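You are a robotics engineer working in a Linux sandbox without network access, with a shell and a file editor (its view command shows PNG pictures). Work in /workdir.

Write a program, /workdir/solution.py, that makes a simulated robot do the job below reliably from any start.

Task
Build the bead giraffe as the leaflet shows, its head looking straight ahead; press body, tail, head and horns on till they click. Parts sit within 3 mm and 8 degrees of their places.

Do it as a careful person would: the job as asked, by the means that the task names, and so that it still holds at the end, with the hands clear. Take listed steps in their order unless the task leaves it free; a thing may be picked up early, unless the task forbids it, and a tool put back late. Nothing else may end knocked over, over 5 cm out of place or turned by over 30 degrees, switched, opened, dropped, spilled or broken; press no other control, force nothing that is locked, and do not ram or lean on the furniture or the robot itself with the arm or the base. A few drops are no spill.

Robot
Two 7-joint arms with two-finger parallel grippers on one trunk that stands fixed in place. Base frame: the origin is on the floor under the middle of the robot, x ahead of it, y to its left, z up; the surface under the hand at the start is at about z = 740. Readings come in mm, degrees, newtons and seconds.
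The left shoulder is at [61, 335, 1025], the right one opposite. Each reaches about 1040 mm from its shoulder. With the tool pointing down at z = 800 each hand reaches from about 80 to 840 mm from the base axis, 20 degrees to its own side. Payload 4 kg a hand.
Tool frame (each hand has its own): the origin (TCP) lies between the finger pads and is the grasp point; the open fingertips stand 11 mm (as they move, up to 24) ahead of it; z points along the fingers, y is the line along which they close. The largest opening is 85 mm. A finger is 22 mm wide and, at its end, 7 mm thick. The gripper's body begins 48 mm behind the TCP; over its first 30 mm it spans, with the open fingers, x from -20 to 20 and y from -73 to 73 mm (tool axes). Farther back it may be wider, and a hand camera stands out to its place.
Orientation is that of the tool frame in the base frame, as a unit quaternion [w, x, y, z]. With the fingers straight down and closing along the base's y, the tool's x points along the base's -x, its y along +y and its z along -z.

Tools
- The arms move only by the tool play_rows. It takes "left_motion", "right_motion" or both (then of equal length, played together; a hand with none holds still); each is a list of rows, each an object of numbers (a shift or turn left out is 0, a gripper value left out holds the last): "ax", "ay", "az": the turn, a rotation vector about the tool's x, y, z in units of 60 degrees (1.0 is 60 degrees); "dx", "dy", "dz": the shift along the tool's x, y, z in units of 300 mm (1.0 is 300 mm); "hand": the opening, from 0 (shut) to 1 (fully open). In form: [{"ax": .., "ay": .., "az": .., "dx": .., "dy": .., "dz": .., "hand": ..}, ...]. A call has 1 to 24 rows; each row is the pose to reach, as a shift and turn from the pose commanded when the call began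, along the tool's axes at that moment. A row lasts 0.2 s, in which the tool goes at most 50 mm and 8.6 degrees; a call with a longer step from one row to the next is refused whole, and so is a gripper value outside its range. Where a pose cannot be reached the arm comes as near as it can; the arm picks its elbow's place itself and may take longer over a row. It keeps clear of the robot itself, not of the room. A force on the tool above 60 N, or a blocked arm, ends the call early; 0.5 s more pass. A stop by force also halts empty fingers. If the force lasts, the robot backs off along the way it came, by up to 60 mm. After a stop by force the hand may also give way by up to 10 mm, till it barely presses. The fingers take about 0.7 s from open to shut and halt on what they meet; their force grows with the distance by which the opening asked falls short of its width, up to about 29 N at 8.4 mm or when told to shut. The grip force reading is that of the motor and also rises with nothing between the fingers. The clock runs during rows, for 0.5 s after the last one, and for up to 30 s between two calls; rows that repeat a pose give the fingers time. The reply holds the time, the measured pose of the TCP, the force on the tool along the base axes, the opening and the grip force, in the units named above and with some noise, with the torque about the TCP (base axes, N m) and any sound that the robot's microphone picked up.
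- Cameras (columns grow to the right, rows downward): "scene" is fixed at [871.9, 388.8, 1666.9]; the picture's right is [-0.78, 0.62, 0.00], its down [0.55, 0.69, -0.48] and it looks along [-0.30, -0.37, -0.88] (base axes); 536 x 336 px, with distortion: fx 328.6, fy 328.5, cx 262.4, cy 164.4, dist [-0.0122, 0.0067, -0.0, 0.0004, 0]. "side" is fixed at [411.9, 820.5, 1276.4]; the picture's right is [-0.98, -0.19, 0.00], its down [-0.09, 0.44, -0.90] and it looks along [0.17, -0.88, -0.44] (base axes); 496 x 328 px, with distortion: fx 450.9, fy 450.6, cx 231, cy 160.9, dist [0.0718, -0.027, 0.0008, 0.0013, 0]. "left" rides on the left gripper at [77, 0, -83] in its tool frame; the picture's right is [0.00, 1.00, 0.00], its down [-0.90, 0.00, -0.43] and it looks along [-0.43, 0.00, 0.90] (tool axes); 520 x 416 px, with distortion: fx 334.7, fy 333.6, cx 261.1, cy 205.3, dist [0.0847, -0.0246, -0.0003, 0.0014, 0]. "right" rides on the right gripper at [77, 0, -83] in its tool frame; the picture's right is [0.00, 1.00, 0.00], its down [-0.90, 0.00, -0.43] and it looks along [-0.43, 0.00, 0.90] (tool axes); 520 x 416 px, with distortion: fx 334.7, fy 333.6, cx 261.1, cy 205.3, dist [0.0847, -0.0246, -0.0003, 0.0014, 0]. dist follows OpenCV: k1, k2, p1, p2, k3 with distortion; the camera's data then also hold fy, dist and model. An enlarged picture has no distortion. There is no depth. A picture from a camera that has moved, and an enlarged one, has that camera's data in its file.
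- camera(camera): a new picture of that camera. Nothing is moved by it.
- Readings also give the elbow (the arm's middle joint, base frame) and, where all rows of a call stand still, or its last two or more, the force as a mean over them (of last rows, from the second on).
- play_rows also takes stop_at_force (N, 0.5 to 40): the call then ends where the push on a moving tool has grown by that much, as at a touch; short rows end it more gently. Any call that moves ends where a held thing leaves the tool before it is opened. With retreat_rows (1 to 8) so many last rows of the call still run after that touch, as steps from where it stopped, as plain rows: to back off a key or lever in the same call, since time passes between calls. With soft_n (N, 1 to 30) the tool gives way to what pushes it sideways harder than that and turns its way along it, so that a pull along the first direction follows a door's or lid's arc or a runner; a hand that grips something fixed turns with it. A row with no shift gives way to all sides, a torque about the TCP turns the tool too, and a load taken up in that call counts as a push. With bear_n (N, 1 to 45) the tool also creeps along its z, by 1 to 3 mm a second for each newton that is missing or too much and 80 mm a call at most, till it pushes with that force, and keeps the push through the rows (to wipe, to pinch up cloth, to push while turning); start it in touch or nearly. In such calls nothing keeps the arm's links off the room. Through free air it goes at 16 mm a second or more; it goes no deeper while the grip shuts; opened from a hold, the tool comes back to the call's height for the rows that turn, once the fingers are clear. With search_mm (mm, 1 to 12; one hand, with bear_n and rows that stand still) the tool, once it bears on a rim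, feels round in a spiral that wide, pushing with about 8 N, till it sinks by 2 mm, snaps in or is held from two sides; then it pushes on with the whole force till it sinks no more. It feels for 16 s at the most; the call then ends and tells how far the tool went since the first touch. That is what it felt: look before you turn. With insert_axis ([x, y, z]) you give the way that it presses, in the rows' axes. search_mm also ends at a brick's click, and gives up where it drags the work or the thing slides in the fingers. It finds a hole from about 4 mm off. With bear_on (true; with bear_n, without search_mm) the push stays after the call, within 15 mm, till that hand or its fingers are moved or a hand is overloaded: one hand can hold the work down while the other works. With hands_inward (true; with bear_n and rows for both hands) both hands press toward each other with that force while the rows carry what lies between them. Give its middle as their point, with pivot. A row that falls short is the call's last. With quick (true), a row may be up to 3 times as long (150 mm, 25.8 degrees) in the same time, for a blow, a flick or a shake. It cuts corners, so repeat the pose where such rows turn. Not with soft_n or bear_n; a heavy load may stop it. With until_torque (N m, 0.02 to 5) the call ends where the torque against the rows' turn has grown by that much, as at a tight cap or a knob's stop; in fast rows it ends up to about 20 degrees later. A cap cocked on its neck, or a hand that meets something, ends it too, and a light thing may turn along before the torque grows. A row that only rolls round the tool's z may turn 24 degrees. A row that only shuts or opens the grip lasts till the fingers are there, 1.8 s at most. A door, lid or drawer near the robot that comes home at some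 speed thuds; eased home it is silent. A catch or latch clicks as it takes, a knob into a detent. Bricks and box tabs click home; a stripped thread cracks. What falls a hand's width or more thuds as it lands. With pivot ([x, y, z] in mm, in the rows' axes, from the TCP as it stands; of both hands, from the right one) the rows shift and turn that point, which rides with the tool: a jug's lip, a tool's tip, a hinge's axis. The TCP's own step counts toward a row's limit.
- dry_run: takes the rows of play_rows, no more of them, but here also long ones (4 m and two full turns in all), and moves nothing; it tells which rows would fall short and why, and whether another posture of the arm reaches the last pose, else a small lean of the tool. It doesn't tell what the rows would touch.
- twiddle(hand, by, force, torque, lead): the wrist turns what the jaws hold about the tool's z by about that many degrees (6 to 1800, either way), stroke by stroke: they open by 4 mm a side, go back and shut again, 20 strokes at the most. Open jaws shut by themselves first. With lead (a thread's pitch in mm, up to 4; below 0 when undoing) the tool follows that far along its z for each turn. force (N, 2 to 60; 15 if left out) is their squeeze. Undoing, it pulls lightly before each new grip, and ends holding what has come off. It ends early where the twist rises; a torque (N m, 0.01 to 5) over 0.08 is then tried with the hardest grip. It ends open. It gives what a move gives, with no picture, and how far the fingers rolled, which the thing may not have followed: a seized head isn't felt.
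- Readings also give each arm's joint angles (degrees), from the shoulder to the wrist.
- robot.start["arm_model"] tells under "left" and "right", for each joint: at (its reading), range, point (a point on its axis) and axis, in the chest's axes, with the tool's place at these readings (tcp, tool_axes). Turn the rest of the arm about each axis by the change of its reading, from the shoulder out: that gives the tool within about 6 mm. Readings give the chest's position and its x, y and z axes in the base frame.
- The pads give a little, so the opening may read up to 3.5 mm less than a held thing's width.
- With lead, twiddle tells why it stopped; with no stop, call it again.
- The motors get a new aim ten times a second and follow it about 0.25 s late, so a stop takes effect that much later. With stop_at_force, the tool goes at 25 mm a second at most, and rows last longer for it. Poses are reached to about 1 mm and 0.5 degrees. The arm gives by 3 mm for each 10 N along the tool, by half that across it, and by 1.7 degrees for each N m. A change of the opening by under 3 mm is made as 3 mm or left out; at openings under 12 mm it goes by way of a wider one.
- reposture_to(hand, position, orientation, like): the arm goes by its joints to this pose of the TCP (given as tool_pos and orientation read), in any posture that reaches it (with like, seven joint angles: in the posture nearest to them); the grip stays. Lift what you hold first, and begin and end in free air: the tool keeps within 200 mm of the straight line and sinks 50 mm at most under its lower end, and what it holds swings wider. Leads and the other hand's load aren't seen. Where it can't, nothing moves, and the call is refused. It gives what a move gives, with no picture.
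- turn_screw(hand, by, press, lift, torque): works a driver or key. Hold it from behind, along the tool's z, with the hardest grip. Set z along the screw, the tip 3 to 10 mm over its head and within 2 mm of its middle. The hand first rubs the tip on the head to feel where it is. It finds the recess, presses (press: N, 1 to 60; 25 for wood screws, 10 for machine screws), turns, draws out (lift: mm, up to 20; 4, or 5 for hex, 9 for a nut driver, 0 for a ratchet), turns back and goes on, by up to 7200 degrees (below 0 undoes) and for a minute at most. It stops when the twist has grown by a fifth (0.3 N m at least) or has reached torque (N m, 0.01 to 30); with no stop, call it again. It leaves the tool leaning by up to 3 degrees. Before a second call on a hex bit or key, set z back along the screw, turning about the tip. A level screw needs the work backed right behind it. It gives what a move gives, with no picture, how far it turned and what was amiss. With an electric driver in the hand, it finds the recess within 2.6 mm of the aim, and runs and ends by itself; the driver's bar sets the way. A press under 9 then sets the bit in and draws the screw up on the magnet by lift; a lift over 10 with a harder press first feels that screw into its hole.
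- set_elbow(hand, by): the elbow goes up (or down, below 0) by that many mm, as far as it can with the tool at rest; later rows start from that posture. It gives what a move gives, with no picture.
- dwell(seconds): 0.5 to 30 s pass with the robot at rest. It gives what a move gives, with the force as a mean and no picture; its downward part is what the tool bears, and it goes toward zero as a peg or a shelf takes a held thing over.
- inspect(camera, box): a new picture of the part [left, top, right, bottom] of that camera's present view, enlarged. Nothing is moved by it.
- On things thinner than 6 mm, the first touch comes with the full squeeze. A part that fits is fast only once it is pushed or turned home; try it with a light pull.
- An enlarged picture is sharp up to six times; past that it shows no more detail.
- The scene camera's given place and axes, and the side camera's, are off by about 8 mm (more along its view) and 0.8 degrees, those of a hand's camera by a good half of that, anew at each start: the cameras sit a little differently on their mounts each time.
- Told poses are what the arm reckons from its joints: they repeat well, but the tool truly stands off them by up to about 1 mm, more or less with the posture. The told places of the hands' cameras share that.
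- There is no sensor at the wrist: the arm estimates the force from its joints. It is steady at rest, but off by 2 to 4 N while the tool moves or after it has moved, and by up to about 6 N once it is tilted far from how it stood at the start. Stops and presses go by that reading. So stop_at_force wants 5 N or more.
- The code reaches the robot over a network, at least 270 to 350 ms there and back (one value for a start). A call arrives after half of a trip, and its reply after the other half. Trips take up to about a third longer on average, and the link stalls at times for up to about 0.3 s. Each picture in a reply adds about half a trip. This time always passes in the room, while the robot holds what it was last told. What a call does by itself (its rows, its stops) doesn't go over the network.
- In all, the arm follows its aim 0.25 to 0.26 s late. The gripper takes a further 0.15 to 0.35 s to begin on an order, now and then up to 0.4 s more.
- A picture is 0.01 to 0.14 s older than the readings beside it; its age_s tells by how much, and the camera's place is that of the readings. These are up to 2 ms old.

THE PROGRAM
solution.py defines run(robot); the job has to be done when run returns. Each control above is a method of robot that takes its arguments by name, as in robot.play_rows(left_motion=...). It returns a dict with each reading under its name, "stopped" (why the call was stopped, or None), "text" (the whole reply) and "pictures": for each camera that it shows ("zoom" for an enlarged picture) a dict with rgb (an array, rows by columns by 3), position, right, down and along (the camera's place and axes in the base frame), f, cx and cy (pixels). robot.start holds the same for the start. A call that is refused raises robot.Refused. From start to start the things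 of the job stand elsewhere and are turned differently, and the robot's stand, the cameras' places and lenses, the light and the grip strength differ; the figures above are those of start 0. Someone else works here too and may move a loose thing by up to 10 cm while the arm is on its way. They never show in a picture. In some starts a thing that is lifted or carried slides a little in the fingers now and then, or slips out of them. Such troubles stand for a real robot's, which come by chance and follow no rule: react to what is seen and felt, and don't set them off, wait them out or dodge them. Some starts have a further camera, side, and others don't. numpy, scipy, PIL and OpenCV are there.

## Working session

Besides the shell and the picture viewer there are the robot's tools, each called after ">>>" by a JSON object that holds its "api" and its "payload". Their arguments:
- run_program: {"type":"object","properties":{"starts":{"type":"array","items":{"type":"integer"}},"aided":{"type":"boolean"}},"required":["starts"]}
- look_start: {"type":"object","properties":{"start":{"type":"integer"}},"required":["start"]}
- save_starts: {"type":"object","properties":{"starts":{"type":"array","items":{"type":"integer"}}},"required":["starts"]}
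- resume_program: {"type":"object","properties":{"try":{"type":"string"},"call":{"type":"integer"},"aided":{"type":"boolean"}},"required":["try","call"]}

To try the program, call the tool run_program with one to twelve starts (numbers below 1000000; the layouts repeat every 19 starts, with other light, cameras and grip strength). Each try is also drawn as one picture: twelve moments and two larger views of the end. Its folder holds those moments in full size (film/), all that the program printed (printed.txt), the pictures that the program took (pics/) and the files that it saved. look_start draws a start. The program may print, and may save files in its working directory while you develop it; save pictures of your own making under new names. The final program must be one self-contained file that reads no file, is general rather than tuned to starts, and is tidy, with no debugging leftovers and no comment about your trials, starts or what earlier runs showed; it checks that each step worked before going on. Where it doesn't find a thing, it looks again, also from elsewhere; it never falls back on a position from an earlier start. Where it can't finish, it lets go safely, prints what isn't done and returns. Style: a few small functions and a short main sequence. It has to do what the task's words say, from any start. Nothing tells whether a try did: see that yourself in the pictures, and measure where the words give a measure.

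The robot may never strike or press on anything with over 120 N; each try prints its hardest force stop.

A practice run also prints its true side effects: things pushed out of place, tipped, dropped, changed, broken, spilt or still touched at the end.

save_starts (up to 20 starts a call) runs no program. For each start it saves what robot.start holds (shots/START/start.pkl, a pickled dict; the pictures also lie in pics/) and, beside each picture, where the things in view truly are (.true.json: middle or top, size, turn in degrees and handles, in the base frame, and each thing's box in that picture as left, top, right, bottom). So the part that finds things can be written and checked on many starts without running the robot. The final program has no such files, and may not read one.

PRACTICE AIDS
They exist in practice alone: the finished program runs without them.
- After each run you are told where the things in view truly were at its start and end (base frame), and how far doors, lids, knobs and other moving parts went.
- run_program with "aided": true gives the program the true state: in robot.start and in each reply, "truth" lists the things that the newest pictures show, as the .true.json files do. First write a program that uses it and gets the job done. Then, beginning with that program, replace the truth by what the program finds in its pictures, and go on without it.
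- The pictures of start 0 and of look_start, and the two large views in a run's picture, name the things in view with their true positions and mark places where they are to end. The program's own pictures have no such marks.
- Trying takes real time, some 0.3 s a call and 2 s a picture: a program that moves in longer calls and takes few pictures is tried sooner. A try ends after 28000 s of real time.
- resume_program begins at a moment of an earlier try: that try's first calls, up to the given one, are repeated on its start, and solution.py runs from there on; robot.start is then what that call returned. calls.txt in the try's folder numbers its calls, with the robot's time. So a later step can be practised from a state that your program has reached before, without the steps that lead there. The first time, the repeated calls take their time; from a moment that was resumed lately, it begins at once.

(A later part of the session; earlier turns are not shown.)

```bash
cd /workdir; cat src/40* src/50*
```

```text
# ---------------------------------------------------------------- pictures and fitting

COARSE, FINE = (9, 9, 6, 4, 3), (3, 2, 1.5, 1, 1)


def camera_pose(picture):
    axes = np.stack([picture['right'], picture['down'], picture['along']], 1)
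    return pose(picture['position'], Rotation.from_matrix(axes).as_matrix())


def ramp(x, zero, one):
    return np.clip((x - zero) / (one - zero), 0, 1)


def colour_channels(image):
    """How well each pixel fits each of the colours."""
    hue, sat, value = cv2.split(cv2.cvtColor(image + 2, cv2.COLOR_RGB2HSV))
    hue = (hue + 60) % 360 - 60
    dim = ramp(value, 62, 38)
    warm = ramp(sat - 0.08 * dim, 0.25, 0.52) * ramp(hue, -15, -5) * ramp(hue - 8 * dim, 75, 58)
    channels = [warm,
                warm * ramp(hue, 33, 41) * ramp(sat, 0.4, 0.7),
                warm * np.maximum(ramp(hue, 40, 33), dim),
                warm * ramp(hue, 26, 32),
                ramp(sat, 0.3, 0.6) * ramp(hue, 62, 80) * ramp(hue, 140, 125),
                ramp(sat, 0.2, 0.08) * ramp(value, 25, 50),
                ramp(sat, 0.08, 0.2) * ramp(hue, 80, 100) * ramp(hue, 190, 170),
                np.log(260 / value) / 5]
    return [(255 * np.clip(c, 0, 1)).astype(np.uint8) for c in channels]


def white_of(views):
    """The colour cast and gain of a camera, taken from the grey mat and the white leaflets."""
    pixels = np.concatenate([view.rgb[::6, ::6].reshape(-1, 3) for view in views])
    shades = np.log(pixels[pixels.min(1) > 30].astype(float))
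    tints = shades - shades.mean(1, keepdims=True)
    pale = tints[np.linalg.norm(tints, axis=1) < 0.4]
    cast = np.median(pale[pale[:, 1] < np.percentile(pale[:, 1], 25)], 0)
    for _ in range(15):
        weights = np.exp(-((tints - cast) ** 2).sum(1) / 0.003)
        cast = np.average(tints, 0, weights)
    return np.exp(np.average(shades, 0, weights)) / 140


class View:
    def __init__(self, picture, arm):
        self.arm, self.rgb, self.told = arm, picture['rgb'], camera_pose(picture)
        self.f, self.centre = picture['f'], np.array([picture['cx'], picture['cy']])
        self.size = np.array(self.rgb.shape[1::-1])
        self.fingers = arm.fingers(arm.pose)
        self.develop()

    def develop(self):
        self.channels = colour_channels(cv2.GaussianBlur(self.rgb * np.float32(1 / self.arm.white), (0, 0), 0.7))
        return self

    @property
    def pose(self):
        return shifted(self.told @ self.arm.correction, self.arm.offset)

    def project(self, points):
        T = self.pose
        q = (points - T[:3, 3]) @ T[:3, :3]
        return q[..., :2] / np.maximum(q[..., 2:], 1) * self.f + self.centre, q

    def sees(self, pixels, border=3):
        return ((pixels > border) & (pixels < self.size - 1 - border)).all(-1)

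    def cover(self, things):
        """Mask of the pixels that these things fill."""
        mask = np.zeros(self.size[::-1], np.uint8)
        for thing in things:
            for solid in thing.solids:
                pixels = self.project(apply(thing.pose, solid.points))[0]
                cv2.fillConvexPoly(mask, cv2.convexHull(np.clip(pixels, -9999, 9999).astype(np.int32)), 1)
        return cv2.dilate(mask, np.ones((5, 5)))

    def ground(self, image, corner, cell, shape):
        """An image of this view laid flat on a level grid, whose rows run along x."""
        lens = np.array([[self.f, 0, self.centre[0]], [0, self.f, self.centre[1]], [0, 0, 1]])
        H = lens @ self.pose[:3, :3].T @ np.c_[cell * Y, cell * X, corner - self.pose[:3, 3]]
        return cv2.warpPerspective(image, H, tuple(shape[::-1]), flags=cv2.INTER_LINEAR | cv2.WARP_INVERSE_MAP)


def sample(image, pixels, normals, offsets):
    where = (pixels[:, None] + normals[:, None] * offsets[..., None]).astype(np.float32)
    return cv2.remap(image, where, None, cv2.INTER_LINEAR, borderMode=cv2.BORDER_REPLICATE).astype(np.float32)


def find_edges(view, colour, pixels, normals, reach, rough, sharp):
    """How far out along each normal a thing of this colour ends, and how clearly."""
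    offsets, rows = np.arange(-13, 14) * max(reach / 10, 0.6), np.arange(len(pixels))
    profile = cv2.blur(sample(view.channels[colour], pixels, normals, offsets), (3, 1)) / (30 if colour == DARK else 255)
    clarity = np.maximum(profile[:, 1:-5] - profile[:, 5:-1], 0)
    if colour != DARK and not rough:
        shades = cv2.blur(np.log(sample(view.rgb, pixels, normals, offsets) + 20), (3, 1))
        contrast = ramp(np.linalg.norm(shades[:, 1:-5] - shades[:, 5:-1], axis=2), 0.15, 0.8)
        clarity = 0.7 * clarity + 0.4 * contrast * profile[:, 1:-5]
    best = np.argmax(clarity * (1 - 0.3 * np.linspace(-1, 1, 21) ** 2), 1)
    peak = np.maximum(clarity - 0.7 * clarity[rows, best, None], 0) * (np.abs(np.arange(21) - best[:, None]) < 3) + 1e-9
    offsets = peak @ offsets[3:-3] / peak.sum(1)
    if sharp:
        near = offsets[:, None] + np.arange(-6, 7) * 0.5
        colours = sample(view.rgb, pixels, normals, near)
        peak = ((colours[:, 2:] - colours[:, :-2]) ** 2).sum(2) ** 2 * np.sqrt(np.hanning(13)[1:-1]) + 1e-9
        offsets = (peak * near[:, 1:-1]).sum(1) / peak.sum(1)
    return offsets, ramp(clarity[rows, best], 0.15, 0.85)


Edges = namedtuple('Edges', 'place outward offset strength weight solid colour')


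def outline(view, solid, T, reach):
    """Points around a solid's silhouette, with the distance to the edge that the picture shows."""
    corners, camera = apply(T, solid.points), view.pose
    facing = solid.normal is None or angle(T[:3, :3] @ solid.normal, camera[:3, 3] - corners[0]) < 70
    pixels, q = view.project(corners)
    scale = view.f / q[:, 2].mean()
    a = cv2.convexHull(pixels.astype(np.float32), returnPoints=False)[:, 0]
    b = np.r_[a[1:], a[0]]
    sides = pixels[b] - pixels[a]
    lengths = np.hypot(*sides.T) + 1e-9
    ends = np.cumsum(lengths)
    n = int(np.clip(ends[-1] / scale / 1.5, 16, 120))
    along = (np.arange(n) + 0.5) * ends[-1] / n
    k = np.searchsorted(ends, along)
    places = corners[b[k]] + (corners[a[k]] - corners[b[k]]) * ((ends[k] - along) / lengths[k])[:, None]
    pixels, q = view.project(places)
    normals = sides[k, ::-1] * [1, -1] / lengths[k, None]
    pixels += normals * solid.fur * scale
    offsets, strength = find_edges(view, solid.colour, pixels, normals, reach * scale, reach > 3, reach <= 1.5)
    outward = np.c_[normals, -(normals * q[:, :2]).sum(1) / q[:, 2]] @ camera[:3, :3].T
    weight = solid.weight * facing * view.sees(pixels) * (q[:, 2] > 30)
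    return Edges(places, outward, offsets * q[:, 2] / view.f, strength, weight, np.full(n, solid), np.full(n, solid.colour))


def join(edges):
    return Edges(*map(np.concatenate, zip(*edges)))


def unhidden(edges, view, things):
    """The edges, with no weight where the things hide them and little where they back them in a like colour."""
    eye, weight = view.pose[:3, 3], edges.weight.copy()
    sight = edges.place + 0.6 * edges.outward - eye
    depth, backed = np.linalg.norm(sight, axis=1), np.zeros(len(weight), bool)
    for solid, entry in entries(things, eye, unit(sight)):
        met = np.isfinite(entry) & (edges.solid != solid)
        weight[met & (entry < depth - 2.5)] = 0
        if solid.colour <= WOOD:
            backed |= met & (edges.colour <= WOOD) & ((edges.colour == WARM) | ((edges.colour == RED) == (solid.colour == RED)))
    return edges._replace(weight=weight * np.where(backed, 0.2, 1))


def edges_of(thing, view, reach, others=()):
    """The outlines of a thing's solids and marks in a view."""
    solids = [solid for solid in thing.shape if solid.weight and (solid.normal is None or reach < 10)]
    return unhidden(join([outline(view, solid, thing.pose, reach) for solid in solids]), view, [thing, *others])


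def motion(edges, centre, R=np.eye(3)):
    """How the edges move with a shift along, and a turn about, the axes R at a centre."""
    return np.c_[edges.outward @ R, np.radians(np.cross(edges.place - centre, edges.outward) @ R)]


def solve(J, edges, reach, spread, gone=0):
    """The robust step that brings the outline onto the edges; spread is what is expected before looking."""
    step, prior = np.zeros(J.shape[1]), 1 / np.square(spread)
    for _ in range(3):
        w = edges.weight * edges.strength / (1 + ((edges.offset - J @ step) / (0.3 * reach)) ** 2)
        step = np.linalg.solve(J.T @ (J * w[:, None]) + np.diag(prior), J.T @ (w * edges.offset) - prior * gone)
    return step


def moved(T, step, centre, R=np.eye(3)):
    rotation = turn(R @ step[3:])
    return pose(centre + R @ step[:3] - rotation @ centre, rotation) @ T


def fit(thing, views, reaches, spread=(10, 10, 10, 20, 20, 20), R=np.eye(3), others=(), focus=None):
    """The thing, moved to where the views show it.

    Spread limits its shift and turn along the axes R, and edges near the points of focus count most.
    """
    gone = np.zeros(6)
    for reach in reaches:
        edges = join([edges_of(thing, view, reach, others) for view in views])
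        centre = thing.centre if focus is None else apply(thing.pose, focus).mean(0)
        if focus is not None:
            away = np.linalg.norm(edges.place[:, None] - apply(thing.pose, focus), axis=2).min(1)
            edges = edges._replace(weight=edges.weight * 3 / (1 + (away / 20) ** 2) ** 2)
        step = solve(motion(edges, centre, R), edges, reach, spread, gone)
        thing, gone = thing.at(moved(thing.pose, step, centre, R)), gone + step
    return thing


def match(thing, views, others=()):
    """The share of a thing's outline that the views confirm, leaving out what others cover."""
    found, visible, whole = 0.0, 0.0, 1e-9
    for view in views:
        own = edges_of(thing, view, 1.5)
        edges = unhidden(own, view, [view.fingers, *others])
        J = edges.outward @ view.pose[:3, :2]
        miss = edges.offset - J @ solve(J, edges, 3, (0.6, 0.6))
        found += edges.weight @ (edges.strength / (1 + (miss / 0.7) ** 2))
        visible, whole = visible + edges.weight.sum(), whole + own.weight.sum()
    return found / max(visible, whole / 2)


def best_views(views, place, count):
    """Views that show a place, from directions that differ as much as can be."""
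    left = [view for view in views if view.sees(view.project(place)[0], 20)]
    left.sort(key=lambda view: np.linalg.norm(view.pose[:3, 3] - place) / view.f)
    chosen = left[:1]
    while len(chosen) < min(count, len(left)):
        chosen.append(max((view for view in left if view not in chosen),
                          key=lambda view: min(angle(view.pose[:3, 3] - place, c.pose[:3, 3] - place) for c in chosen)))
    return chosen


def calibrate(arm, base, views, floors):
    """Finds how the hand's camera truly sits, from views of the base; returns the base."""
    for reach in (12, 12, *COARSE, *FINE, 1):
        base = settle(base, floors, 20) if reach < 5 else base
        found = [edges_of(base, view, reach) for view in views]
        edges = join(found)
        J = np.concatenate([-motion(e, view.pose[:3, 3], view.pose[:3, :3]) for e, view in zip(found, views)])
        gone = np.r_[np.zeros(6), arm.correction[:3, 3], turn_of(arm.correction[:3, :3])]
        step = solve(np.c_[motion(edges, base.centre), J], edges, reach, [10, 10, 0.02, 5, 5, 5] + [5] * 3 + [0.6] * 3, gone)
        base = base.at(moved(base.pose, step[:6], base.centre))
        arm.correction = arm.correction @ pose(step[6:9], turn(step[9:]))
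    return settle(base, floors)


# ---------------------------------------------------------------- finding things

TABLE, MAT, MAT_SIZE = 740.0, 746.0, np.array([300.0, 600.0])
CELL = 3.0
AREA = np.array([(240, -570), (1000, 570)])

# The ways a part can rest: a turn that lays it on a side, and the headings worth trying.
ROUND, HALF = range(0, 360, 15), range(0, 180, 30)
SIDES = [0 * X, 90 * X, -90 * X, 90 * Y, -90 * Y, 180 * X]
RESTS = {'body': [(side, ROUND) for side in SIDES[:5]], 'head': [(side, ROUND) for side in SIDES],
         'block': [(0 * X, ROUND[:12])], 'horn': [(90 * Y, ROUND[::2])], 'tail': [(78 * Y, ROUND[::2])],
         'leg': [(0 * X, [0]), (90 * Y, ROUND[:12]), (30 * Y, [-30, 0, 30]), (55 * Y, [-30, 0, 30])],
         **dict.fromkeys(('hoof', 'orange', 'yellow'), [(0 * X, [0]), (90 * Y, HALF)])}


def floor_under(points, supports):
    """The height of the highest support under each point."""
    heights = np.full(points.shape[:-1], TABLE)
    for support in supports:
        local = apply(inverse(support.pose), points[..., :2] @ np.eye(2, 3) + support.centre[2] * Z)
        heights[support.bulk.distance(local) < -1] = support.centre[2] + support.bulk.half[2]
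    return heights


def resting(thing, R):
    """The thing turned by R, standing at the origin."""
    thing = thing.at(pose(R=R))
    return thing.at(pose(-np.r_[thing.centre[:2], thing.corners()[:, 2].min()], R))


def settle(thing, supports, most=3.0):
    """The thing as it must rest on a support, if it was seen about so."""
    R, half = thing.pose[:3, :3], thing.bulk.half
    lying = thing.bulk.lathed and abs(R[2, 2]) < 0.5
    up = unit(Z - R[:, 2] * R[2, 2]) if lying else max((*R.T, *-R.T), key=lambda axis: axis[2])
    if thing.kind not in PEGS and angle(up, Z) < (125 / half.max() if lying or not thing.bulk.lathed else 12):
        thing = thing.at(moved(thing.pose, np.r_[0, 0, 0, swing(up, Z)], thing.centre))
    gap = gap_under(thing, supports)
    return thing.at(shifted(thing.pose, -gap * Z)) if abs(gap) < most else thing


def gap_under(thing, supports):
    points = thing.corners() if thing.kind in PEGS else apply(thing.pose, thing.bulk.skin(3)[:, :3])
    return (points[:, 2] - floor_under(points, supports)).min()


def top_views(views, colours, area, height, known=()):
    """For each cell of a level grid, the share of the views that show each colour there, known things left out."""
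    shape = ((area[1] - area[0]) / CELL).astype(int)
    total = np.zeros((*shape, len(colours) + 1), np.float32)
    for view in views:
        free = 1 - view.cover([view.fingers, *known])
        images = np.dstack([view.channels[colour] * free for colour in colours] + [255 * free])
        total += view.ground(images, np.r_[area[0], height], CELL, shape)
    return np.moveaxis(total[..., :-1] / np.maximum(total[..., -1:], 300), -1, 0)


def top_view(views, colour, height):
    return top_views(views, [colour], AREA, height)[0]


class Footprints:
    """A top view of the parts that are not known yet, each cut a little above what it rests on."""

    def __init__(self, views, area, known, supports, furniture):
        cells = area[0] + CELL * np.moveaxis(np.indices(((area[1] - area[0]) / CELL).astype(int)), 0, -1)
        floors = floor_under(cells, supports)
        self.places = np.dstack([cells, floors])
        ground = furniture[0].distance(self.places - 50 * Z) < -12
        for leaflet in furniture[2:]:
            ground &= leaflet.distance(self.places + 8 * Z) > 0
        self.filled = ground * sum((floors == floor) * ramp(top_views(views, (WARM, YELLOW, RED), area, floor + 8, known), 0.5, 0.9)
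                                   for floor in np.unique(floors))

    def spots(self):
        """The middles of the filled patches, the fullest first."""
        blurred = ndimage.gaussian_filter(self.filled[WARM], 1.5) + 1e-6 * self.places.sum(-1)
        peaks = (blurred > 0.2) & (blurred == ndimage.maximum_filter(blurred, 7))
        return self.places[peaks][np.argsort(-blurred[peaks])]

    def guess(self, kind, R, allowed):
        """How well a kind of thing, turned by R, fills the plan at best, and the thing put there."""
        thing = resting(Thing(kind, pose()), R)
        n = int(thing.bulk.half.max() / CELL) + 7
        gap = thing.distance(np.dstack([*(np.indices((2 * n + 1,) * 2) - n) * CELL, np.full((2 * n + 1,) * 2, 8)]))
        inside, around = gap < 0.5, (gap > 3) & (gap < 8)
        inside, around = inside / inside.sum(), around / around.sum()
        response = (cv2.filter2D(self.filled[WARM], -1, 0.5 * inside - 0.7 * around, borderType=cv2.BORDER_CONSTANT)
                    + cv2.filter2D(self.filled[thing.bulk.colour], -1, 0.5 * inside, borderType=cv2.BORDER_CONSTANT))[allowed]
        return response.max(), thing.at(shifted(thing.pose, self.places[allowed][response.argmax()]))

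    def guesses(self, kinds, spot, radius):
        """Likely poses of these kinds of things near a spot."""
        allowed, found = np.linalg.norm(self.places[..., :2] - spot[:2], axis=-1) < radius, []
        for kind in kinds:
            for side, headings in RESTS[kind]:
                tried = [self.guess(kind, turn(heading * Z) @ turn(side), allowed) for heading in headings]
                found += sorted(tried, key=lambda pair: -pair[0])[:6]
        least = max(0.6 * max(score for score, _ in found), 0.08)
        return [thing for score, thing in found if score > least]


def recognise(guesses, views, others, supports):
    """The guess that the views confirm best once it is fitted to them."""
    def judged(thing, count, reaches):
        seen = best_views(views, thing.centre, count)
        thing = fit(thing, seen, reaches)
        near = [other for other in others if other.distance(thing.centre) < 100]
        thing.score = match(thing, seen, near) * ramp(abs(gap_under(thing, supports)), 12, 2) * (len(seen) > 1)
        return thing

    rough = [judged(thing, 4, (5, 4, 3, 2) if thing.kind in SMALL else (12, *COARSE, 2)) for thing in guesses]
    fine = [judged(thing, 7, FINE) for thing in sorted(rough, key=lambda thing: -thing.score)[:4]]
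    return max(fine, key=lambda thing: thing.score, default=None)


def fullest(image, size):
    """Where a window of a size holds most of a top view."""
    share = cv2.blur(image, tuple(int(s / CELL) for s in size[::-1]), borderType=cv2.BORDER_CONSTANT)
    return AREA[0] + CELL * np.array(np.unravel_index(share.argmax(), share.shape))


def find_base(views, shape):
    middle = np.r_[fullest(top_view(views, GREEN, MAT + 15), (135, 135)), MAT - 2]
    seen = best_views(views, middle + 20 * Z, 6)
    if len(seen) < 2:
        raise Trouble('the base is not in sight')
    bases = [Thing('base', pose(middle, turn(yaw * Z)), shape) for yaw in range(0, 360, 30)]
    bases = [fit(base, seen, (20, 15, 12, *COARSE), (20, 20, 0.2, 0.2, 0.2, 20)) for base in bases]
    return max(bases, key=lambda base: sum(match(fit(base, [view], COARSE[2:]), [view]) for view in seen))


def find_furniture(views):
    """Table, mat and the two leaflets, as solids."""
    grey, green, corner = top_view(views, GREY, TABLE + 4), top_view(views, PALE, TABLE + 4), AREA[0]
    rough, grey = fullest(grey - 3 * green, MAT_SIZE), grey - green > 0.5
    table, mat = (corner + CELL * np.argwhere(ndimage.binary_opening(mask, iterations=3)) for mask in (green > 0.7, grey))
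    middle, _, yaw = cv2.minAreaRect(np.float32(mat[(np.abs(mat - rough) < MAT_SIZE / 2 + 14).all(1)]))
    things = [Thing('table', pose(), [box((*table.min(0), 600), (1300, table[:, 1].max(), TABLE))]),
              Thing('mat', pose((*middle, 0), turn(((yaw + 45) % 90 - 45) * Z)), [box((*-MAT_SIZE / 2, 700), (*MAT_SIZE / 2, MAT))])]
    edge = middle[0] + MAT_SIZE[0] / 2
    first = int((edge + 12 - corner[0]) / CELL)
    feet = corner[0] + CELL * (first - 0.5 + grey[first:].argmax(0))
    across = corner[1] + CELL * np.arange(grey.shape[1]) - middle[1]
    for side in (-1, 1):
        use = grey[first:].any(0) & (across * side > 0)
        foot, slant = least_squares(lambda p: np.r_[p[0] + p[1] * across[use] - feet[use], p[1]],
                                    (np.median(np.r_[feet[use], edge + 30]), 0), loss='cauchy', f_scale=2).x
        low, high = sorted((0, 520 * side))
        T = pose((foot, middle[1], TABLE), turn(-np.degrees(slant) * Z) @ turn(-62 * Y))
        things.append(Thing('leaflet', T, [box((0, low, -200), (420, high, 0))]))
    return things
```

```bash
cd /workdir; cat src/60* src/70*
```

```text
# ---------------------------------------------------------------- the table and what is on it

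STOCK = Counter(body=1, block=1, head=1, hoof=4, leg=4, orange=3, yellow=3, horn=2, tail=1)
SURVEY = [(330, 400, 10), (520, 400, 10), (680, 400, 10), (660, 120, 10), (520, 120, 10), (330, 120, 10),
          (420, 200, 190), (570, 200, 190), (720, 200, 190)]
TILES = [(0, 0, 325, 260), (195, 0, 520, 260)]
BASE_VIEWS = [(200, 28, 0), (290, 0, 0), (200, 0, 0), (110, 0, 0), (110, 28, 0), (20, 0, 15), (20, 28, -10)]
SURE, LIKELY, DOUBTFUL = 0.6, 0.4, 0.25


class World:
    def __init__(self, robot):
        self.arms = [Arm(robot, self, side) for side in ('left', 'right')]
        self.furniture = [Thing('unseen', pose(), [box((150, -700, 600), (1200, 700, TABLE + 150))]),
                          Thing('unseen', pose((800, 0, TABLE), turn(-55 * Y)), [box((0, -700, -300), (450, 700, 0))])]
        self.giraffe, self.built, self.loose = None, [], []
        self.busy, self.calibrated = self.arms[0], False
        self.clicked = False  # whether the part that was put on last has been heard to click
        self.fixed = {'base'}  # what is not moved out of the way; the block may be, but only once

    @property
    def supports(self):
        return [self.furniture[1]] + [self.giraffe] * (self.giraffe is not None)

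    def things(self):
        return self.loose + [self.giraffe] * (self.giraffe is not None)

    def obstacles(self):
        return self.furniture + self.things()

    def around(self, thing):
        return [other for other in self.things() if other is not thing and other.distance(thing.centre) < 150]

    def missing(self):
        return STOCK - Counter(thing.kind for thing in self.loose + self.built)

    def remove(self, thing):
        if thing is self.giraffe:
            self.giraffe = None
        else:
            self.loose.remove(thing)

    def add(self, thing):
        if thing.kind == 'base':
            self.giraffe = settle(thing, self.supports[:1], 8)
        else:
            self.loose.append(settle(thing, self.supports, 8))
            self.fixed |= {thing.kind} & {'block'}

    def model(self, steps):
        """The giraffe as it is after these steps."""
        parts = [solid.shifted(step.seat) for step in steps for solid in SHAPES[step.kind]]
        return Thing('base', self.giraffe.pose, SHAPES['base'] + parts)

    def record(self, steps):
        self.built, self.giraffe = steps, self.model(steps)

    def use(self, arm):
        """Gets the other arm out of the way."""
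        self.arms[arm is self.arms[0]].park()
        self.busy = arm
        return arm

    # -- taking pictures

    def survey(self, arm):
        """Pictures of the arm's side of the table."""
        views, side = [], self.use(arm).outward[1]
        for x, y, spin in SURVEY:
            places = [np.array([x, y * side, z]) for z in (1000, 1060)]
            if arm.visit(pose(p, arm.leaning(spin * side, lean + 18 * (x > 700), p)) for p in places for lean in range(0, 40, 6)):
                views += [arm.picture(tile) for tile in TILES]
        return views

    def orbit(self, arm, place, size, reach, angles):
        """Pictures of a place, one for each spin, lean and angle aside that the arm can take."""
        side = self.use(arm).outward[1]
        return [arm.zoom(place, size) for spin, lean, aside in angles
                if arm.visit(arm.viewpoint(arm.leaning(spin * side, tilt, place), place, far, 12, aside)
                             for far in (reach, reach + 70) for tilt in range(lean, 50, 7))]

    def look_over(self):
        """Calibrates the hand cameras and finds furniture, base and parts."""
        views = []
        for arm in self.arms:
            arm.correction = np.eye(4)
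            own = self.survey(arm)
            arm.white = white_of(own)
            views += [view.develop() for view in own]
        base, furniture, places = find_base(views, SHAPES['base']), find_furniture(views), []
        for arm in self.arms:
            close = self.orbit(arm, base.centre + 37 * Z, 150, 270, BASE_VIEWS)
            base = calibrate(arm, base, close, furniture[1:2])
            if len(close) < 3 or match(base, close) < LIKELY:
                raise Trouble('the base was not seen well')
            places.append(base.centre)
        if np.linalg.norm(places[0] - places[1]) > 6:
            raise Trouble('the base has moved')
        for arm, place in zip(self.arms, places):
            arm.offset = np.mean(places, 0) - place
            arm.aim = shifted(arm.aim, arm.offset)
        self.furniture, self.giraffe = find_furniture(views), base.at(shifted(base.pose, arm.offset))
        self.calibrated = True
        self.take_stock(views)

    def look_again(self):
        """Finds the giraffe and the loose parts anew."""
        views = [view for arm in self.arms for view in self.survey(arm)]
        guesses = [find_base(views, SHAPES['base'])] if self.giraffe is None else [self.giraffe, find_base(views, self.giraffe.shape)]
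        found = max((recognise([guess], views, [], self.supports[:1]) for guess in guesses), key=lambda thing: thing.score)
        if found.score < DOUBTFUL:
            raise Trouble('the giraffe is not in sight')
        self.giraffe = settle(found, self.supports[:1])
        self.take_stock(views)

    def look_at_giraffe(self):
        views = self.orbit(self.busy, self.giraffe.centre + 37 * Z, 170, 270, BASE_VIEWS[2::2])
        found = recognise([self.giraffe], views, self.loose, self.supports[:1])
        if found.score < LIKELY:
            raise Trouble('the base is not where it was')
        self.giraffe = settle(found, self.supports[:1])

    def look_closer(self, place, size=130):
        place = np.r_[place[:2], MAT + 10]
        arm = min(self.arms, key=lambda arm: np.linalg.norm(arm.shoulder - place))
        views = self.orbit(arm, place, size, 170 + size / 2, [(10, 20, 0), (70, 0, -15), (190, 0, 0), (250, 15, 15)])
        self.interpret(views, place[:2] + [[-0.6 * size], [0.6 * size]])

    # -- making sense of them

    def footprints(self, views, area):
        near = [thing for thing in self.things() if np.abs(thing.centre[:2] - area.mean(0)).max() < np.ptp(area, axis=0).max() / 2 + 150]
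        return Footprints(views, area, near, self.supports, self.furniture)

    def adopt(self, guesses, views, least):
        """Adds the best of the guesses to the loose things, if the views confirm it and its place is free."""
        thing = recognise(guesses, views, self.things(), self.supports)
        if thing and thing.score > least and all(other.distance(thing.centre) > 2 for other in self.obstacles()):
            self.loose.append(settle(thing, self.supports))

    def interpret(self, views, area):
        """Checks the known things in an area against new views, and looks for further ones."""
        for thing in list(self.loose):
            if (np.clip(thing.centre[:2], *area) == thing.centre[:2]).all() and len(best_views(views, thing.centre, 3)) > 2:
                self.loose.remove(thing)
                self.adopt([thing], views, SURE if thing.kind in SMALL else LIKELY)
        for kind in ('body', 'block', 'head'):
            if self.missing()[kind]:
                self.adopt(self.footprints(views, area).guesses([kind], area.mean(0), np.inf), views, LIKELY)
        for spot in self.footprints(views, area).spots():
            prints = self.footprints(best_views(views, spot, 9), spot[:2] + [[-48], [48]])
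            self.adopt(prints.guesses(SMALL, spot, 14), views, LIKELY)

    def take_stock(self, views):
        """Interprets a survey, and looks closer at doubtful things and, while parts are missing, at unexplained spots."""
        self.interpret(views, AREA)
        for thing in list(self.loose):
            if thing in self.loose and thing.kind in SMALL and thing.score < SURE:
                self.look_closer(thing.centre)
        visited = [np.zeros(3)]
        while self.missing() and len(visited) < 12:
            spots = [spot for spot in self.footprints(views, AREA).spots() if np.linalg.norm(visited - spot, axis=1).min() > 30]
            if not spots:
                break
            visited.append(spots[0])
            self.look_closer(spots[0])


# ---------------------------------------------------------------- choosing grasps

# A step puts a part's origin at a seat on the base. The part first meets its mates, the rod tips
# or the hole, when it is higher by entry. Parts that click are pressed at a point of their own.
Step = namedtuple('Step', 'kind seat mates entry press', defaults=(None,))
HEAD_SEAT = np.subtract(NECK_ROD, NECK_SOCKET)
STEPS = [
    *(Step('hoof', (x, y, 20), [(x, y, 94)], 74) for x, y in LEG_RODS),
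    *(Step('leg', (x, y, 36), [(x, y, 94)], 58) for x, y in LEG_RODS),
    Step('body', (0, 0, 81), [(x, y, 94) for x, y in LEG_RODS], 13, (-5, 0, 36)),
    Step('tail', (*TAIL_HOLE, 117), [(*TAIL_HOLE, 117)], PIN, (0, 0, 28.7)),
    *(Step(kind, (*NECK_ROD, 117 + 16 * i), [(*NECK_ROD, 226)], 109 - 16 * i) for i, kind in enumerate(('orange', 'yellow') * 3)),
    Step('head', (*HEAD_SEAT, 213), [(*NECK_ROD, 226)], 13, (*NECK_SOCKET, 28)),
    *(Step('horn', (*HEAD_SEAT + xy, 241), [(*HEAD_SEAT + xy, 241)], PIN, (0, 0, 22.8)) for xy in HORN_HOLES),
]

# Where a part can be pinched: the middle, the line of closing, the width there, and how little it is liked.
PINCHES = {
    'base': [((33, 0, 45), Y, 44, 0), ((-33, 0, 45), Y, 34, 0)],
    'block': [((x, 0, 10), Y, 40, abs(x) / 50) for x in (-44, -22, 0, 22, 44)],
    'hoof': [((0, 0, 8), Y, 21, 0), ((0, 0, 11), Y, 21, 0.4), ((0, 0, 13), Y, 21, 1), ((0, 0, 8), Z, 16, 1)],
    'leg': [((0, 0, 30), Y, 18, 0), ((0, 0, 21), Y, 18, 0.2), ((0, 0, 38), Y, 18, 0.3), ((0, 0, 22.5), Z, 45, 1)],
    'orange': [((0, 0, 8), Y, 24, 0), ((0, 0, 11), Y, 24, 0.4), ((0, 0, 13), Y, 24, 1), ((0, 0, 8), Z, 16, 1)],
    'body': [((-15, 0, 20), Y, 54, 0), ((-28, 0, 20), Y, 54, 0.4), ((-10, 0, 18), Z, 36, 0)]
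            + [((*NECK_ROD, z), X, 6, z / 100) for z in (52, 66, 85, 110)],
    'head': [((-4, 0, 15), Y, 35.4, 0), ((8, 0, 15), Y, 35.4, 0.4), ((0, 0, 14), Z, 28, 0)],
    'horn': [((0, 0, 16), Y, 12.2, 0), ((0, 0, 6.7), Z, 32, 1)],
    'tail': [((0, 0, 19.7), Y, 20, 0), ((0, 0, 9.7), Z, 38, 1)],
}
PINCHES['yellow'] = PINCHES['orange']

# How a part is set down: upright if that can be done, else on a side from which it can be raised.
STANCES = {'base': [0 * X], 'block': [0 * X], 'body': [0 * X, 90 * X, -90 * X], 'head': [0 * X, 90 * Y], 'horn': [90 * Y], 'tail': [78 * Y],
           **dict.fromkeys(BEADS, [0 * X, 90 * Y])}
SPINS = np.array([pose(R=turn(heading * Z)) for heading in ROUND])
PLAY, HOVER = 7, 55

Grip = namedtuple('Grip', 'pose width')
Move = namedtuple('Move', 'cost arm part grip take put')


def grips(kind):
    """The hand's poses in a part's frame, their widths and their costs."""
    found = []
    for middle, across, width, cost in PINCHES[kind]:
        start = np.c_[np.cross(across, -Z), across, -Z] if across is not Z else np.c_[Y, Z, X]
        spins = [0] if kind in SMALL else [0, 180]
        pitches = [0] if kind in SMALL and across is Z else range(-180, 180, 10)
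        for spin, pitch, aside, (depth, shallow) in itertools.product(spins, pitches, (0, -6, 6), ((8, 0), (4.5, 0.1), (2.8, 0.8))):
            T = pose(middle, start @ turn(spin * Z) @ turn(pitch * Y)) @ pose((aside, 0, depth - fingertip(width)))
            found.append((T, width, cost + shallow + abs(aside) / 25))
    return map(np.array, zip(*found))


def spins_of(part):
    return SPINS if part.kind in SMALL else SPINS[:1]


def likenesses(part):
    """The poses in which a part looks as it does; those of a round part begin with a level y axis."""
    if part.kind not in SMALL:
        return part.pose[None]
    spins = part.pose @ pose(R=turn(np.degrees(np.arctan2(part.pose[2, 1], part.pose[2, 0])) * Z)) @ SPINS
    flip = pose(2 * part.bulk.middle, turn(180 * X))
    return np.concatenate([spins, spins @ flip]) if part.kind in BEADS else spins


def effort(world, arm, poses, widths):
    """What hand poses cost the arm; infinite where it cannot take them or the fingertips would meet the table."""
    lean = angle(poses[..., :3, 2], -Z)
    cost = arm.strain(poses) + arm.strain(poses + pose(45 * Z) - pose()) + np.where(lean < 100, 0.3 * (lean / 45) ** 2, np.inf)
    for barred in arm.barred:
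        cost[np.abs(poses - barred)[..., :3, :].reshape(*cost.shape, 12) @ np.tile((1, 1, 1, 0.02), 3) < 1.2] = np.inf
    free = np.isfinite(cost)
    widths = np.broadcast_to(widths, cost.shape)[free]
    for x, y in itertools.product((-11, 11), (-1, 1)):
        corner = np.stack([np.full(len(widths), x), y * (widths / 2 + 9), fingertip(widths), np.ones(len(widths))], -1)
        corner = (poses[free] @ corner[..., None])[:, :3, 0]
        cost[free] += np.where(corner[:, 2] > floor_under(corner, world.supports[:1]) + 1.2, 0, np.inf)
    return cost


def crowding(world, poses, width, things):
    """What nearness to things costs for hands that go through rows of poses."""
    points = hand_skin(width + PLAY)
    gaps = clearance(poses, points, things + world.furniture[2:], 8).reshape(len(poses), -1).min(1)
    floors = clearance(poses[:, 0], points, world.furniture[:2], 2)
    return np.where((gaps > 0.5) & (floors > 0.8), 2 * ramp(gaps, 8, 0) ** 2, np.inf)


def way_in(poses):
    """The poses through which a hand takes or leaves a thing on the table."""
    return np.stack([poses, poses @ pose(-25 * Z), poses @ pose(-HOVER * Z), poses + pose(30 * Z) - pose()], 1)


def way_on(world, step, poses):
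    """The poses through which a hand puts a part on, given those in which the part would be home."""
    heights = (0 if step.press else step.entry - 14, step.entry, step.entry + 25)
    return np.stack([poses + pose(height * world.giraffe.pose[:3, 2]) - pose() for height in heights], 1)


def ranked(costs, poses, further, count=24):
    """The best poses with their costs, once the further cost of the most promising ones is added."""
    order = [i for i in np.argsort(costs)[:count] if np.isfinite(costs[i])]
    totals = costs[order] + further(poses[order]) if order else []
    return sorted(((total, poses[i]) for total, i in zip(totals, order) if np.isfinite(total)), key=lambda pair: pair[0])


def cheapest(world, part, placings, liking=lambda arm, poses: 0):
    """The best move that takes a part up and puts it down in one of the ways that placings ranks."""
    poses, widths, costs = grips(part.kind)
    others, alone = [thing for thing in world.things() if thing is not part], [part.at(pose())]
    takes = likenesses(part)[:, None] @ poses
    best = Move(np.inf, *[None] * 5)
    for arm in sorted(world.arms, key=lambda arm: np.linalg.norm(arm.shoulder - part.centre)):
        efforts = effort(world, arm, takes, widths) + costs + liking(arm, poses)
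        for i in np.argsort(efforts.min(0)):
            if efforts[:, i].min() >= best.cost:
                break
            grip = Grip(poses[i], widths[i])
            if clearance(grip.pose, hand_skin(grip.width + 3), alone, 2)[0] < 0.3:
                continue
            puts = placings(arm, grip, best.cost - efforts[:, i].min())
            found = puts and ranked(efforts[:, i], takes[:, i], lambda T: crowding(world, way_in(T), grip.width, others))
            if found and found[0][0] + puts[0][0] < best.cost:
                best = Move(found[0][0] + puts[0][0], arm, part, grip, found[0][1], puts[0][1])
    return best


def mountings(world, arm, step, part, grip, budget=np.inf):
    """The hand's poses in which a part, gripped so, would be home."""
    poses = world.giraffe.pose @ pose(step.seat) @ spins_of(part) @ grip.pose
    others = [thing for thing in world.things() if thing is not part]
    costs = effort(world, arm, poses + pose(step.entry * Z) - pose(), grip.width)
    return ranked(np.where(costs < budget, costs, np.inf), poses,
                  lambda T: crowding(world, way_on(world, step, T), grip.width, others))


def plan_mount(world, step, part):
    def poor_view(arm, poses):
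        slant = angle(apply(poses, arm.mount[None, :3, 3])[:, 0], Z)
        return 3 * ramp(slant, 30, 15) + 3 * ramp(slant, 60, 90)

    return cheapest(world, part, lambda arm, grip, budget: mountings(world, arm, step, part, grip, budget), poor_view)


def places_for(world, part, model):
    """Spots and headings at which a part might be set down, and how little they are liked."""
    if part.kind == 'block':
        steps = [(x, y, 0) for x in range(-36, 37, 6) for y in range(-36, 37, 6) if np.hypot(x, y) < 37]
        return np.array([shifted(part.pose, step) for step in steps]), np.linalg.norm(steps, axis=1) / 200
    spots = np.stack(np.meshgrid(np.arange(380, 740, 20.0), np.arange(-400, 401, 20.0), TABLE), -1).reshape(-1, 3)
    spots[:, 2] = floor_under(spots, world.supports[:1])
    headings = SPINS[:1] if part.kind in BEADS and model.pose[2, 2] > 0.9 else SPINS
    poses = (np.array([pose(spot) for spot in spots])[:, None] @ headings).reshape(-1, 4, 4)
    moved_by = np.linalg.norm(poses[:, :3, 3] - part.centre, axis=1)
    if part.kind == 'base':
        return poses, moved_by / 60 + angle(poses[:, :3, 0], part.pose[:3, 0]) / 45
    return poses, moved_by / 400 + ramp(poses[:, 0, 3], 560, 760) + (1 + (poses[:, :3, :3] @ model.pose[:3, 2])[:, 0]) / 4


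def free_places(world, part, stance):
    """Poses in which a part can be set down on a level floor with room around it, and their costs."""
    model = resting(part, turn(stance))
    poses, costs = places_for(world, part, model)
    keep = np.argsort(costs)[:4000]
    poses, costs = poses[keep], costs[keep]
    rim = apply(poses, model.skin(25)[:, :3] * (1, 1, 0) + 6 * unit(model.skin(25)[:, :3] * (1, 1, 0)))
    level = (np.abs(floor_under(rim, world.supports[:1]) - poses[:, 2:3, 3]) < 2).all(1)
    level &= world.furniture[0].distance(rim - 70 * Z).max(1) < -40
    poses, costs = poses[level] @ shifted(model.pose, 1.5 * Z), costs[level]
    others = [thing for thing in world.things() if thing is not part] + world.furniture[2:]
    gaps = clearance(poses, part.at(pose()).skin(12 if part.kind == 'block' else 22), others, 45)
    costs = costs + np.where(gaps > 8, 2 * ramp(gaps, 45, 5) ** 2, np.inf)
    keep = np.argsort(costs)[:60]
    return poses[keep], costs[keep]


def plan_shift(world, part):
    """The best move that sets a part down at a free place, as nearly upright as can be."""
    others = [thing for thing in world.things() if thing is not part]
    for stance in STANCES[part.kind]:
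        places, costs = free_places(world, part, stance)
        goals = (places[:, None] @ spins_of(part)).reshape(-1, 4, 4)
        costs = np.repeat(costs, len(goals) // max(len(costs), 1))

        def placings(arm, grip, budget):
            totals = costs + effort(world, arm, goals @ grip.pose, grip.width)
            return ranked(np.where(totals < budget, totals, np.inf), goals @ grip.pose,
                          lambda T: crowding(world, way_in(T), grip.width, others), 8)

        move = cheapest(world, part, placings)
        if move.arm:
            return move
```

```bash
cd /workdir; cat src/80* src/90*
```

```text
# ---------------------------------------------------------------- handling parts

ON_TABLE = (8, 8, 0.02, 0.02, 0.02, 15)
NUDGES = [(0, 0), (0, 0), (0.8, 0), (-0.8, 0), (0, 0.9), (0, -0.9), (1.6, 0), (-1.6, 0)]


def span(thing):
    return 2 * np.linalg.norm(thing.corners() - thing.centre, axis=1).max()


def pick(world, move):
    """Checks from close by where the part is, grips it and lifts it."""
    arm, grip = world.use(move.arm), move.grip
    part, around = move.part.at(move.take @ inverse(grip.pose)), world.around(move.part)
    room = clearance(move.take, hand_skin(grip.width + PLAY), around, 9)[0]
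    arm.spread(grip.width + PLAY + 2 * max(room - 4, 0))
    arm.barred.append(move.take)
    if not arm.travel(move.take @ pose(-HOVER * Z), [move.take]):
        raise Trouble(f'there is no way to the {part.kind}', look=False)
    view = arm.zoom(part.centre, span(part) + 25)
    seen = fit(part, [view], (6, 4, *FINE), ON_TABLE, others=[view.fingers, *around])
    if match(seen, [view], around) < 0.35 or np.linalg.norm(seen.centre - part.centre) > 6:
        raise Trouble(f'the {part.kind} is not where it was', part.centre)
    take = seen.pose @ grip.pose
    arm.glide(take @ pose(-24 * Z))
    if arm.feel(take, 8, 4) > 2.5:
        arm.glide(take @ pose(-HOVER * Z))
        raise Trouble(f'the fingers met something near the {part.kind}', part.centre)
    arm.grip(0)
    if not -5 < arm.opening - grip.width < 3:
        arm.grip(grip.width + PLAY + 4)
        arm.glide(take @ pose(-HOVER * Z))
        raise Trouble(f'the {part.kind} was missed', part.centre)
    arm.barred.pop()
    miss = (inverse(arm.pose) @ take)[:3, 3] * (1, 0, 1)
    arm.load, arm.source, arm.width = part.at(pose(miss) @ inverse(grip.pose)), take, arm.opening
    world.remove(move.part)
    arm.glide(shifted(take, 25 * Z), 10)


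def let_go(arm):
    arm.load = None
    arm.grip(arm.opening + PLAY + 3)


def set_down(world, arm, put):
    """Lowers the held part at a pose of the hand until it stands, and leaves it there."""
    if not arm.travel(shifted(put, 25 * Z), [put]):
        arm.barred.append(put)
        raise Trouble(f'there is no way to set the {arm.load.kind} down', look=False)
    arm.glide(shifted(put, 14 * Z), 10)
    arm.feel(shifted(put, -2.5 * Z), 6, 1.5)
    part = arm.held(arm.pose)
    arm.glide(arm.pose)
    let_go(arm)
    world.add(part)
    arm.glide(arm.aim @ pose(-HOVER * Z), 15)


def shift(world, move):
    pick(world, move)
    set_down(world, move.arm, move.put)


def seating(world, arm, step, near):
    """The hand's pose near a given one in which the held part would be home."""
    goal = world.giraffe.pose @ pose(step.seat)
    if arm.load.kind in SMALL:
        held = (near @ arm.load.pose)[:3, :3]
        goal[:3, :3] = turn(swing(held[:, 2], goal[:3, 2])) @ held
    return goal @ inverse(arm.load.pose)


def raised(world, T, height):
    return shifted(T, height * world.giraffe.pose[:3, 2])


def lookout(world, arm, step, home):
    """A pose above the seat from which the camera sees the part's mates past part and fingers."""
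    mates = apply(world.giraffe.pose, step.mates)
    points = np.concatenate([mates + 6 * axis for axis in (X, Y, -X, -Y, 0 * Z)])
    away = unit((mates.mean(0) - point(home, arm.mount[:3, 3])) * (1, 1, 0))
    poses = [shifted(raised(world, home, step.entry + up), back * away)
             for up, back in sorted(itertools.product((22, 32, 45), (0, 12, 25, 40, 60, 80)), key=sum)]
    poses = [T for T in poses if np.isfinite(arm.strain(T)) and clearance(T, arm.skin(), world.obstacles())[0] > 5] or poses
    return max(poses, key=lambda T: in_sight(points, point(T, arm.mount[:3, 3]), [arm.held(T), arm.fingers(T)]).sum())


def sight_load(world, arm, step):
    """Measures how the part lies in the fingers; its height counts as known unless it has clearly slid."""
    held = arm.held(arm.pose)
    view = arm.zoom(held.centre, span(held) + 22)
    across = arm.pose[:3, 1]
    axes, hiding = np.c_[np.cross(across, Z), across, Z], [view.fingers, world.giraffe]
    slid = fit(held, [view], (*COARSE, 2), (0.7, 0.5, 3, 1, 5, 1), axes, hiding)
    start = slid if abs(slid.centre[2] - held.centre[2]) > 2.5 else held.at(shifted(slid.pose, held.centre - slid.centre))
    held = fit(start, [view], (4, *FINE), (1, 1, 0.02, 0.7, 2, 0.7), axes, hiding, [-PIN * Z] if step.kind in PEGS else None)
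    if match(held, [view]) < DOUBTFUL:
        raise Trouble(f'the {held.kind} has slid in the fingers', arm.source[:3, 3])
    arm.load = held.at(inverse(arm.pose) @ held.pose)


def sight_giraffe(world, arm, focus):
    """Measures where the giraffe is, most closely near some of its points."""
    places = apply(world.giraffe.pose, focus)
    wide = arm.zoom(places.mean(0) - 25 * Z, 170)
    hiding = [wide.fingers] + ([arm.held(arm.pose)] if arm.load else [])
    giraffe = fit(world.giraffe, [wide], COARSE + FINE[:3], (8, 8, 0.02, 0.02, 0.02, 2), others=hiding + world.around(world.giraffe))
    if match(giraffe, [wide], hiding) < DOUBTFUL:
        raise Trouble('the giraffe is not where it was')
    near = arm.zoom(apply(giraffe.pose, focus).mean(0), 50 + np.ptp(places, axis=0).max())
    world.giraffe = fit(giraffe, [near], FINE, (2, 2, 0.02, 0.02, 0.02, 0.5), others=hiding, focus=focus)


def engage(world, arm, step):
    """Lowers the held part onto its rods or into its hole; returns the hand's pose for the part being home."""
    for _, home in mountings(world, arm, step, arm.load, Grip(inverse(arm.load.pose), arm.opening + 2))[:4]:
        if arm.travel(lookout(world, arm, step, home), [raised(world, home, step.entry - 9)]):
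            break
        arm.barred.append(raised(world, home, step.entry))
    else:
        raise Trouble(f'there is no way to bring the {step.kind} to its place', look=False)
    for along, across in NUDGES:
        sight_load(world, arm, step)
        sight_giraffe(world, arm, step.mates)
        home = seating(world, arm, step, home)
        aim = shifted(home, along * unit(np.cross(home[:3, 1], Z)) + across * home[:3, 1])
        rim = raised(world, aim, step.entry)[2, 3]
        arm.glide(raised(world, aim, step.entry + 20), 15)
        arm.glide(raised(world, aim, step.entry + 5), 8)
        arm.feel(raised(world, aim, step.entry - 8), 6, 1)
        early = arm.pose[2, 3] - rim
        if step.kind == 'head' and early < 0.3:  # its socket is snug from the mouth on
            arm.push(22, aim[2, 3])
        log('depth', step.kind, (along, across), round(-early, 1), round(rim - arm.pose[2, 3], 1))
        if arm.pose[2, 3] < rim - 4:
            return aim
        arm.load = arm.load.at(shifted(arm.load.pose, -0.9 * (early + 0.3) * aim[2, :3]))
        arm.glide(raised(world, aim, step.entry + 20), 10)
        arm.glide(lookout(world, arm, step, seating(world, arm, step, home)), 15)
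    raise Trouble(f'the {step.kind} would not go on', arm.source[:3, 3])


def lowest_release(world, arm, step, home):
    """How far above its seat a bead has to be let go for the hand to stay clear."""
    heights = np.arange(step.entry - 8, 0.5, -2.0)
    gaps = clearance([raised(world, home, height) for height in heights], hand_skin(arm.opening + PLAY + 3), world.obstacles(), 5)
    return heights[max(np.minimum.accumulate(gaps > 2).sum() - 1, 0)]


def mount(world, step, move):
    """Fetches a part, puts it on as far as it goes easily, and lets go of it."""
    arm, world.clicked = move.arm, False
    pick(world, move)
    home = engage(world, arm, step)
    if not step.press:
        arm.feel(raised(world, home, lowest_release(world, arm, step, home)), 12, 5)
    elif step.kind != 'head':
        arm.feel(home, 10, 2)
    arm.glide(arm.pose)
    let_go(arm)
    world.record(world.built + [step])
    arm.glide(raised(world, home, step.entry + 25), 15)


def press(world, arm, step):
    """Presses a part home with the shut fingertips."""
    top = point(world.giraffe.pose, np.add(step.seat, step.press))
    poses = np.array([pose(top, arm.leaning(spin, lean, top)) @ pose(-fingertip(0) * Z) for spin in ROUND for lean in (0, 8, 16)])
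    gaps = clearance(poses + pose(6 * Z) - pose(), hand_skin(0, pads=False), world.obstacles(), 20)
    costs = effort(world, arm, poses, 0) + angle(poses[:, :3, 2], -Z) / 10 + 3 * ramp(gaps, 20, 0) ** 2
    arm.spread(0)
    for touch in poses[np.argsort(costs)[:6]]:
        if arm.travel(shifted(touch, 30 * Z), [touch]):
            break
    else:
        raise Trouble(f'there is no way to press the {step.kind}')
    sight_giraffe(world, arm, [np.add(step.seat, step.press)])
    touch = shifted(touch, point(world.giraffe.pose, np.add(step.seat, step.press)) - top)
    arm.glide(shifted(touch, 13 * Z), 8)
    arm.feel(shifted(touch, -4 * Z), 6, 1)
    log('touch', arm.pose[:3, 3] - touch[:3, 3])
    arm.push(48, touch[2, 3] - 3)
    log('touch', arm.pose[:3, 3] - touch[:3, 3], arm.read('contact_force'))
    arm.glide(shifted(touch, 30 * Z), 10)


def in_place(world, arm, step):
    """Whether the camera finds a step's part at its seat, from where it is or from one of the sides."""
    rest = world.model([other for other in world.built if other is not step])
    part = Thing(step.kind, rest.pose @ pose(step.seat))

    def score(view):
        return match(fit(part, [view], (5, 4, *FINE), (1.5, 1.5, 0.5, 0.3, 0.3, 1), others=[view.fingers, rest]), [view], [rest])

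    size = span(part) + 30
    return score(arm.zoom(part.centre, size)) > SURE or any(
        score(view) > LIKELY for spin in (20, 110, 200) for view in world.orbit(arm, part.centre, size, 220, [(spin, 28, 0)]))


# ---------------------------------------------------------------- the job

def upright(part):
    return abs(part.pose[2, 2]) > 0.9999 if part.kind in BEADS else part.pose[2, 2] > 0.9999


def make_way(world, parts):
    """Shifts one of the parts, or else something that hems the first of them in."""
    move = next(filter(None, (plan_shift(world, part) for part in parts)), None)
    if not move or move.cost > 3:
        near = [thing for thing in world.around(parts[0])
                if thing.kind not in world.fixed and parts[0].distance(thing.skin()[:, :3]).min() < 35]
        move = min(filter(None, [move] + [plan_shift(world, thing) for thing in near]), key=lambda move: move.cost, default=None)
    if not move:
        raise Trouble(f'no grasp was found for the {parts[0].kind}', parts[0].centre)
    shift(world, move)


def next_move(world, step):
    """The move that mounts a part for this step; parts are stood up or freed first where need be."""
    for attempt in range(5):
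        parts = [thing for thing in world.loose if thing.kind == step.kind]
        if not parts:
            raise Trouble(f'no {step.kind} is in sight')
        parts.sort(key=lambda part: (not upright(part), np.linalg.norm(part.centre - world.giraffe.centre)))
        for part in parts:
            if part.kind in PEGS or upright(part):
                move = plan_mount(world, step, part)
                if move.cost < 4 + 3 * attempt:
                    return move
        make_way(world, parts)
    raise Trouble(f'no good grasp was found for the {step.kind}', parts[0].centre)


def firm(world):
    """Whether the base lies flat and is borne wherever parts are pressed on."""
    points = apply(world.giraffe.pose, list(itertools.product((-48, 44), (-15, 15), (0,))))
    return upright(world.giraffe) and np.abs(floor_under(points, world.supports[:1]) - points[:, 2]).max() < 2


def prepare(world):
    """Finds everything, and makes the base stand firm."""
    if not world.calibrated:
        world.look_over()
    for _ in range(3):
        if firm(world):
            return
        make_way(world, [world.giraffe])
        world.look_at_giraffe()
    raise Trouble('the base does not stand firm')


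def steps(world):
    """The leaflet's steps, with the horns in the order that leaves the easier way to the second one."""
    def hindrance(order):
        trial = copy.copy(world)
        trial.record(world.built + order[:1])
        return min((plan_mount(trial, order[1], horn).cost for horn in horns), default=0)

    yield from STEPS[:-2]
    horns = [thing for thing in world.loose if thing.kind == 'horn']
    horns += [horn.at(place) for horn in horns for place in free_places(world, horn, *STANCES['horn'])[0][:1]]
    yield from min(STEPS[-2:], STEPS[:-3:-1], key=hindrance)


def build(world, step):
    """Puts a step's part on, presses it home if it has to click, and checks that it sits."""
    if step not in world.built:
        mount(world, step, next_move(world, step))
    if step.press and not world.clicked:
        press(world, world.busy, step)
    if not in_place(world, world.busy, step):
        world.record(world.built[:-1])
        world.look_again()
        if not world.missing()[step.kind]:
            raise Trouble(f'the {step.kind} came off again', look=False)
        world.record(world.built + [step])
        raise Trouble(f'the {step.kind} was not seen to sit', look=False)
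    if step.press and not world.clicked:
        raise Trouble(f'the {step.kind} did not click', look=False)


def empty_hands(world):
    """Puts back what a hand still holds."""
    for arm in world.arms:
        if arm.load:
            arm.width = 0
            arm.grip(0)
            if arm.opening > 2:
                set_down(world, arm, arm.source)
        arm.load = None


def recover(world, trouble):
    empty_hands(world)
    if trouble.look and world.calibrated:
        if trouble.place is not None and world.giraffe:
            world.look_closer(trouble.place, 260)
        if trouble.place is None or world.missing() or not world.giraffe:
            world.look_again()


def persist(world, task, *arguments):
    """Tries a task a few times, looking again after each setback; returns the last one if none of the tries worked."""
    trouble = None
    for _ in range(6):
        try:
            if trouble:
                recover(world, trouble)
            task(world, *arguments)
        except Trouble as setback:
            trouble = setback
            log('TROUBLE', trouble)
        else:
            for arm in world.arms:
                arm.barred.clear()
            return None
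    return trouble


def withdraw(world):
    empty_hands(world)
    for arm in sorted(world.arms, key=lambda arm: arm is not world.busy):
        arm.park()


def assemble(world):
    """Builds the giraffe as far as it can; yields what is amiss."""
    trouble = persist(world, prepare)
    if not trouble:
        for step in steps(world):
            trouble = persist(world, build, step)
            if step not in world.built:
                break
            if trouble:
                yield trouble
        else:
            return
    yield trouble
    yield 'not put on: ' + ', '.join(step.kind for step in STEPS if step not in world.built)


def run(robot):
    world = World(robot)
    faults = [*assemble(world), persist(world, withdraw)]
    print('; '.join(f'Not done: {fault}' for fault in faults if fault) or 'The giraffe is built.')
```

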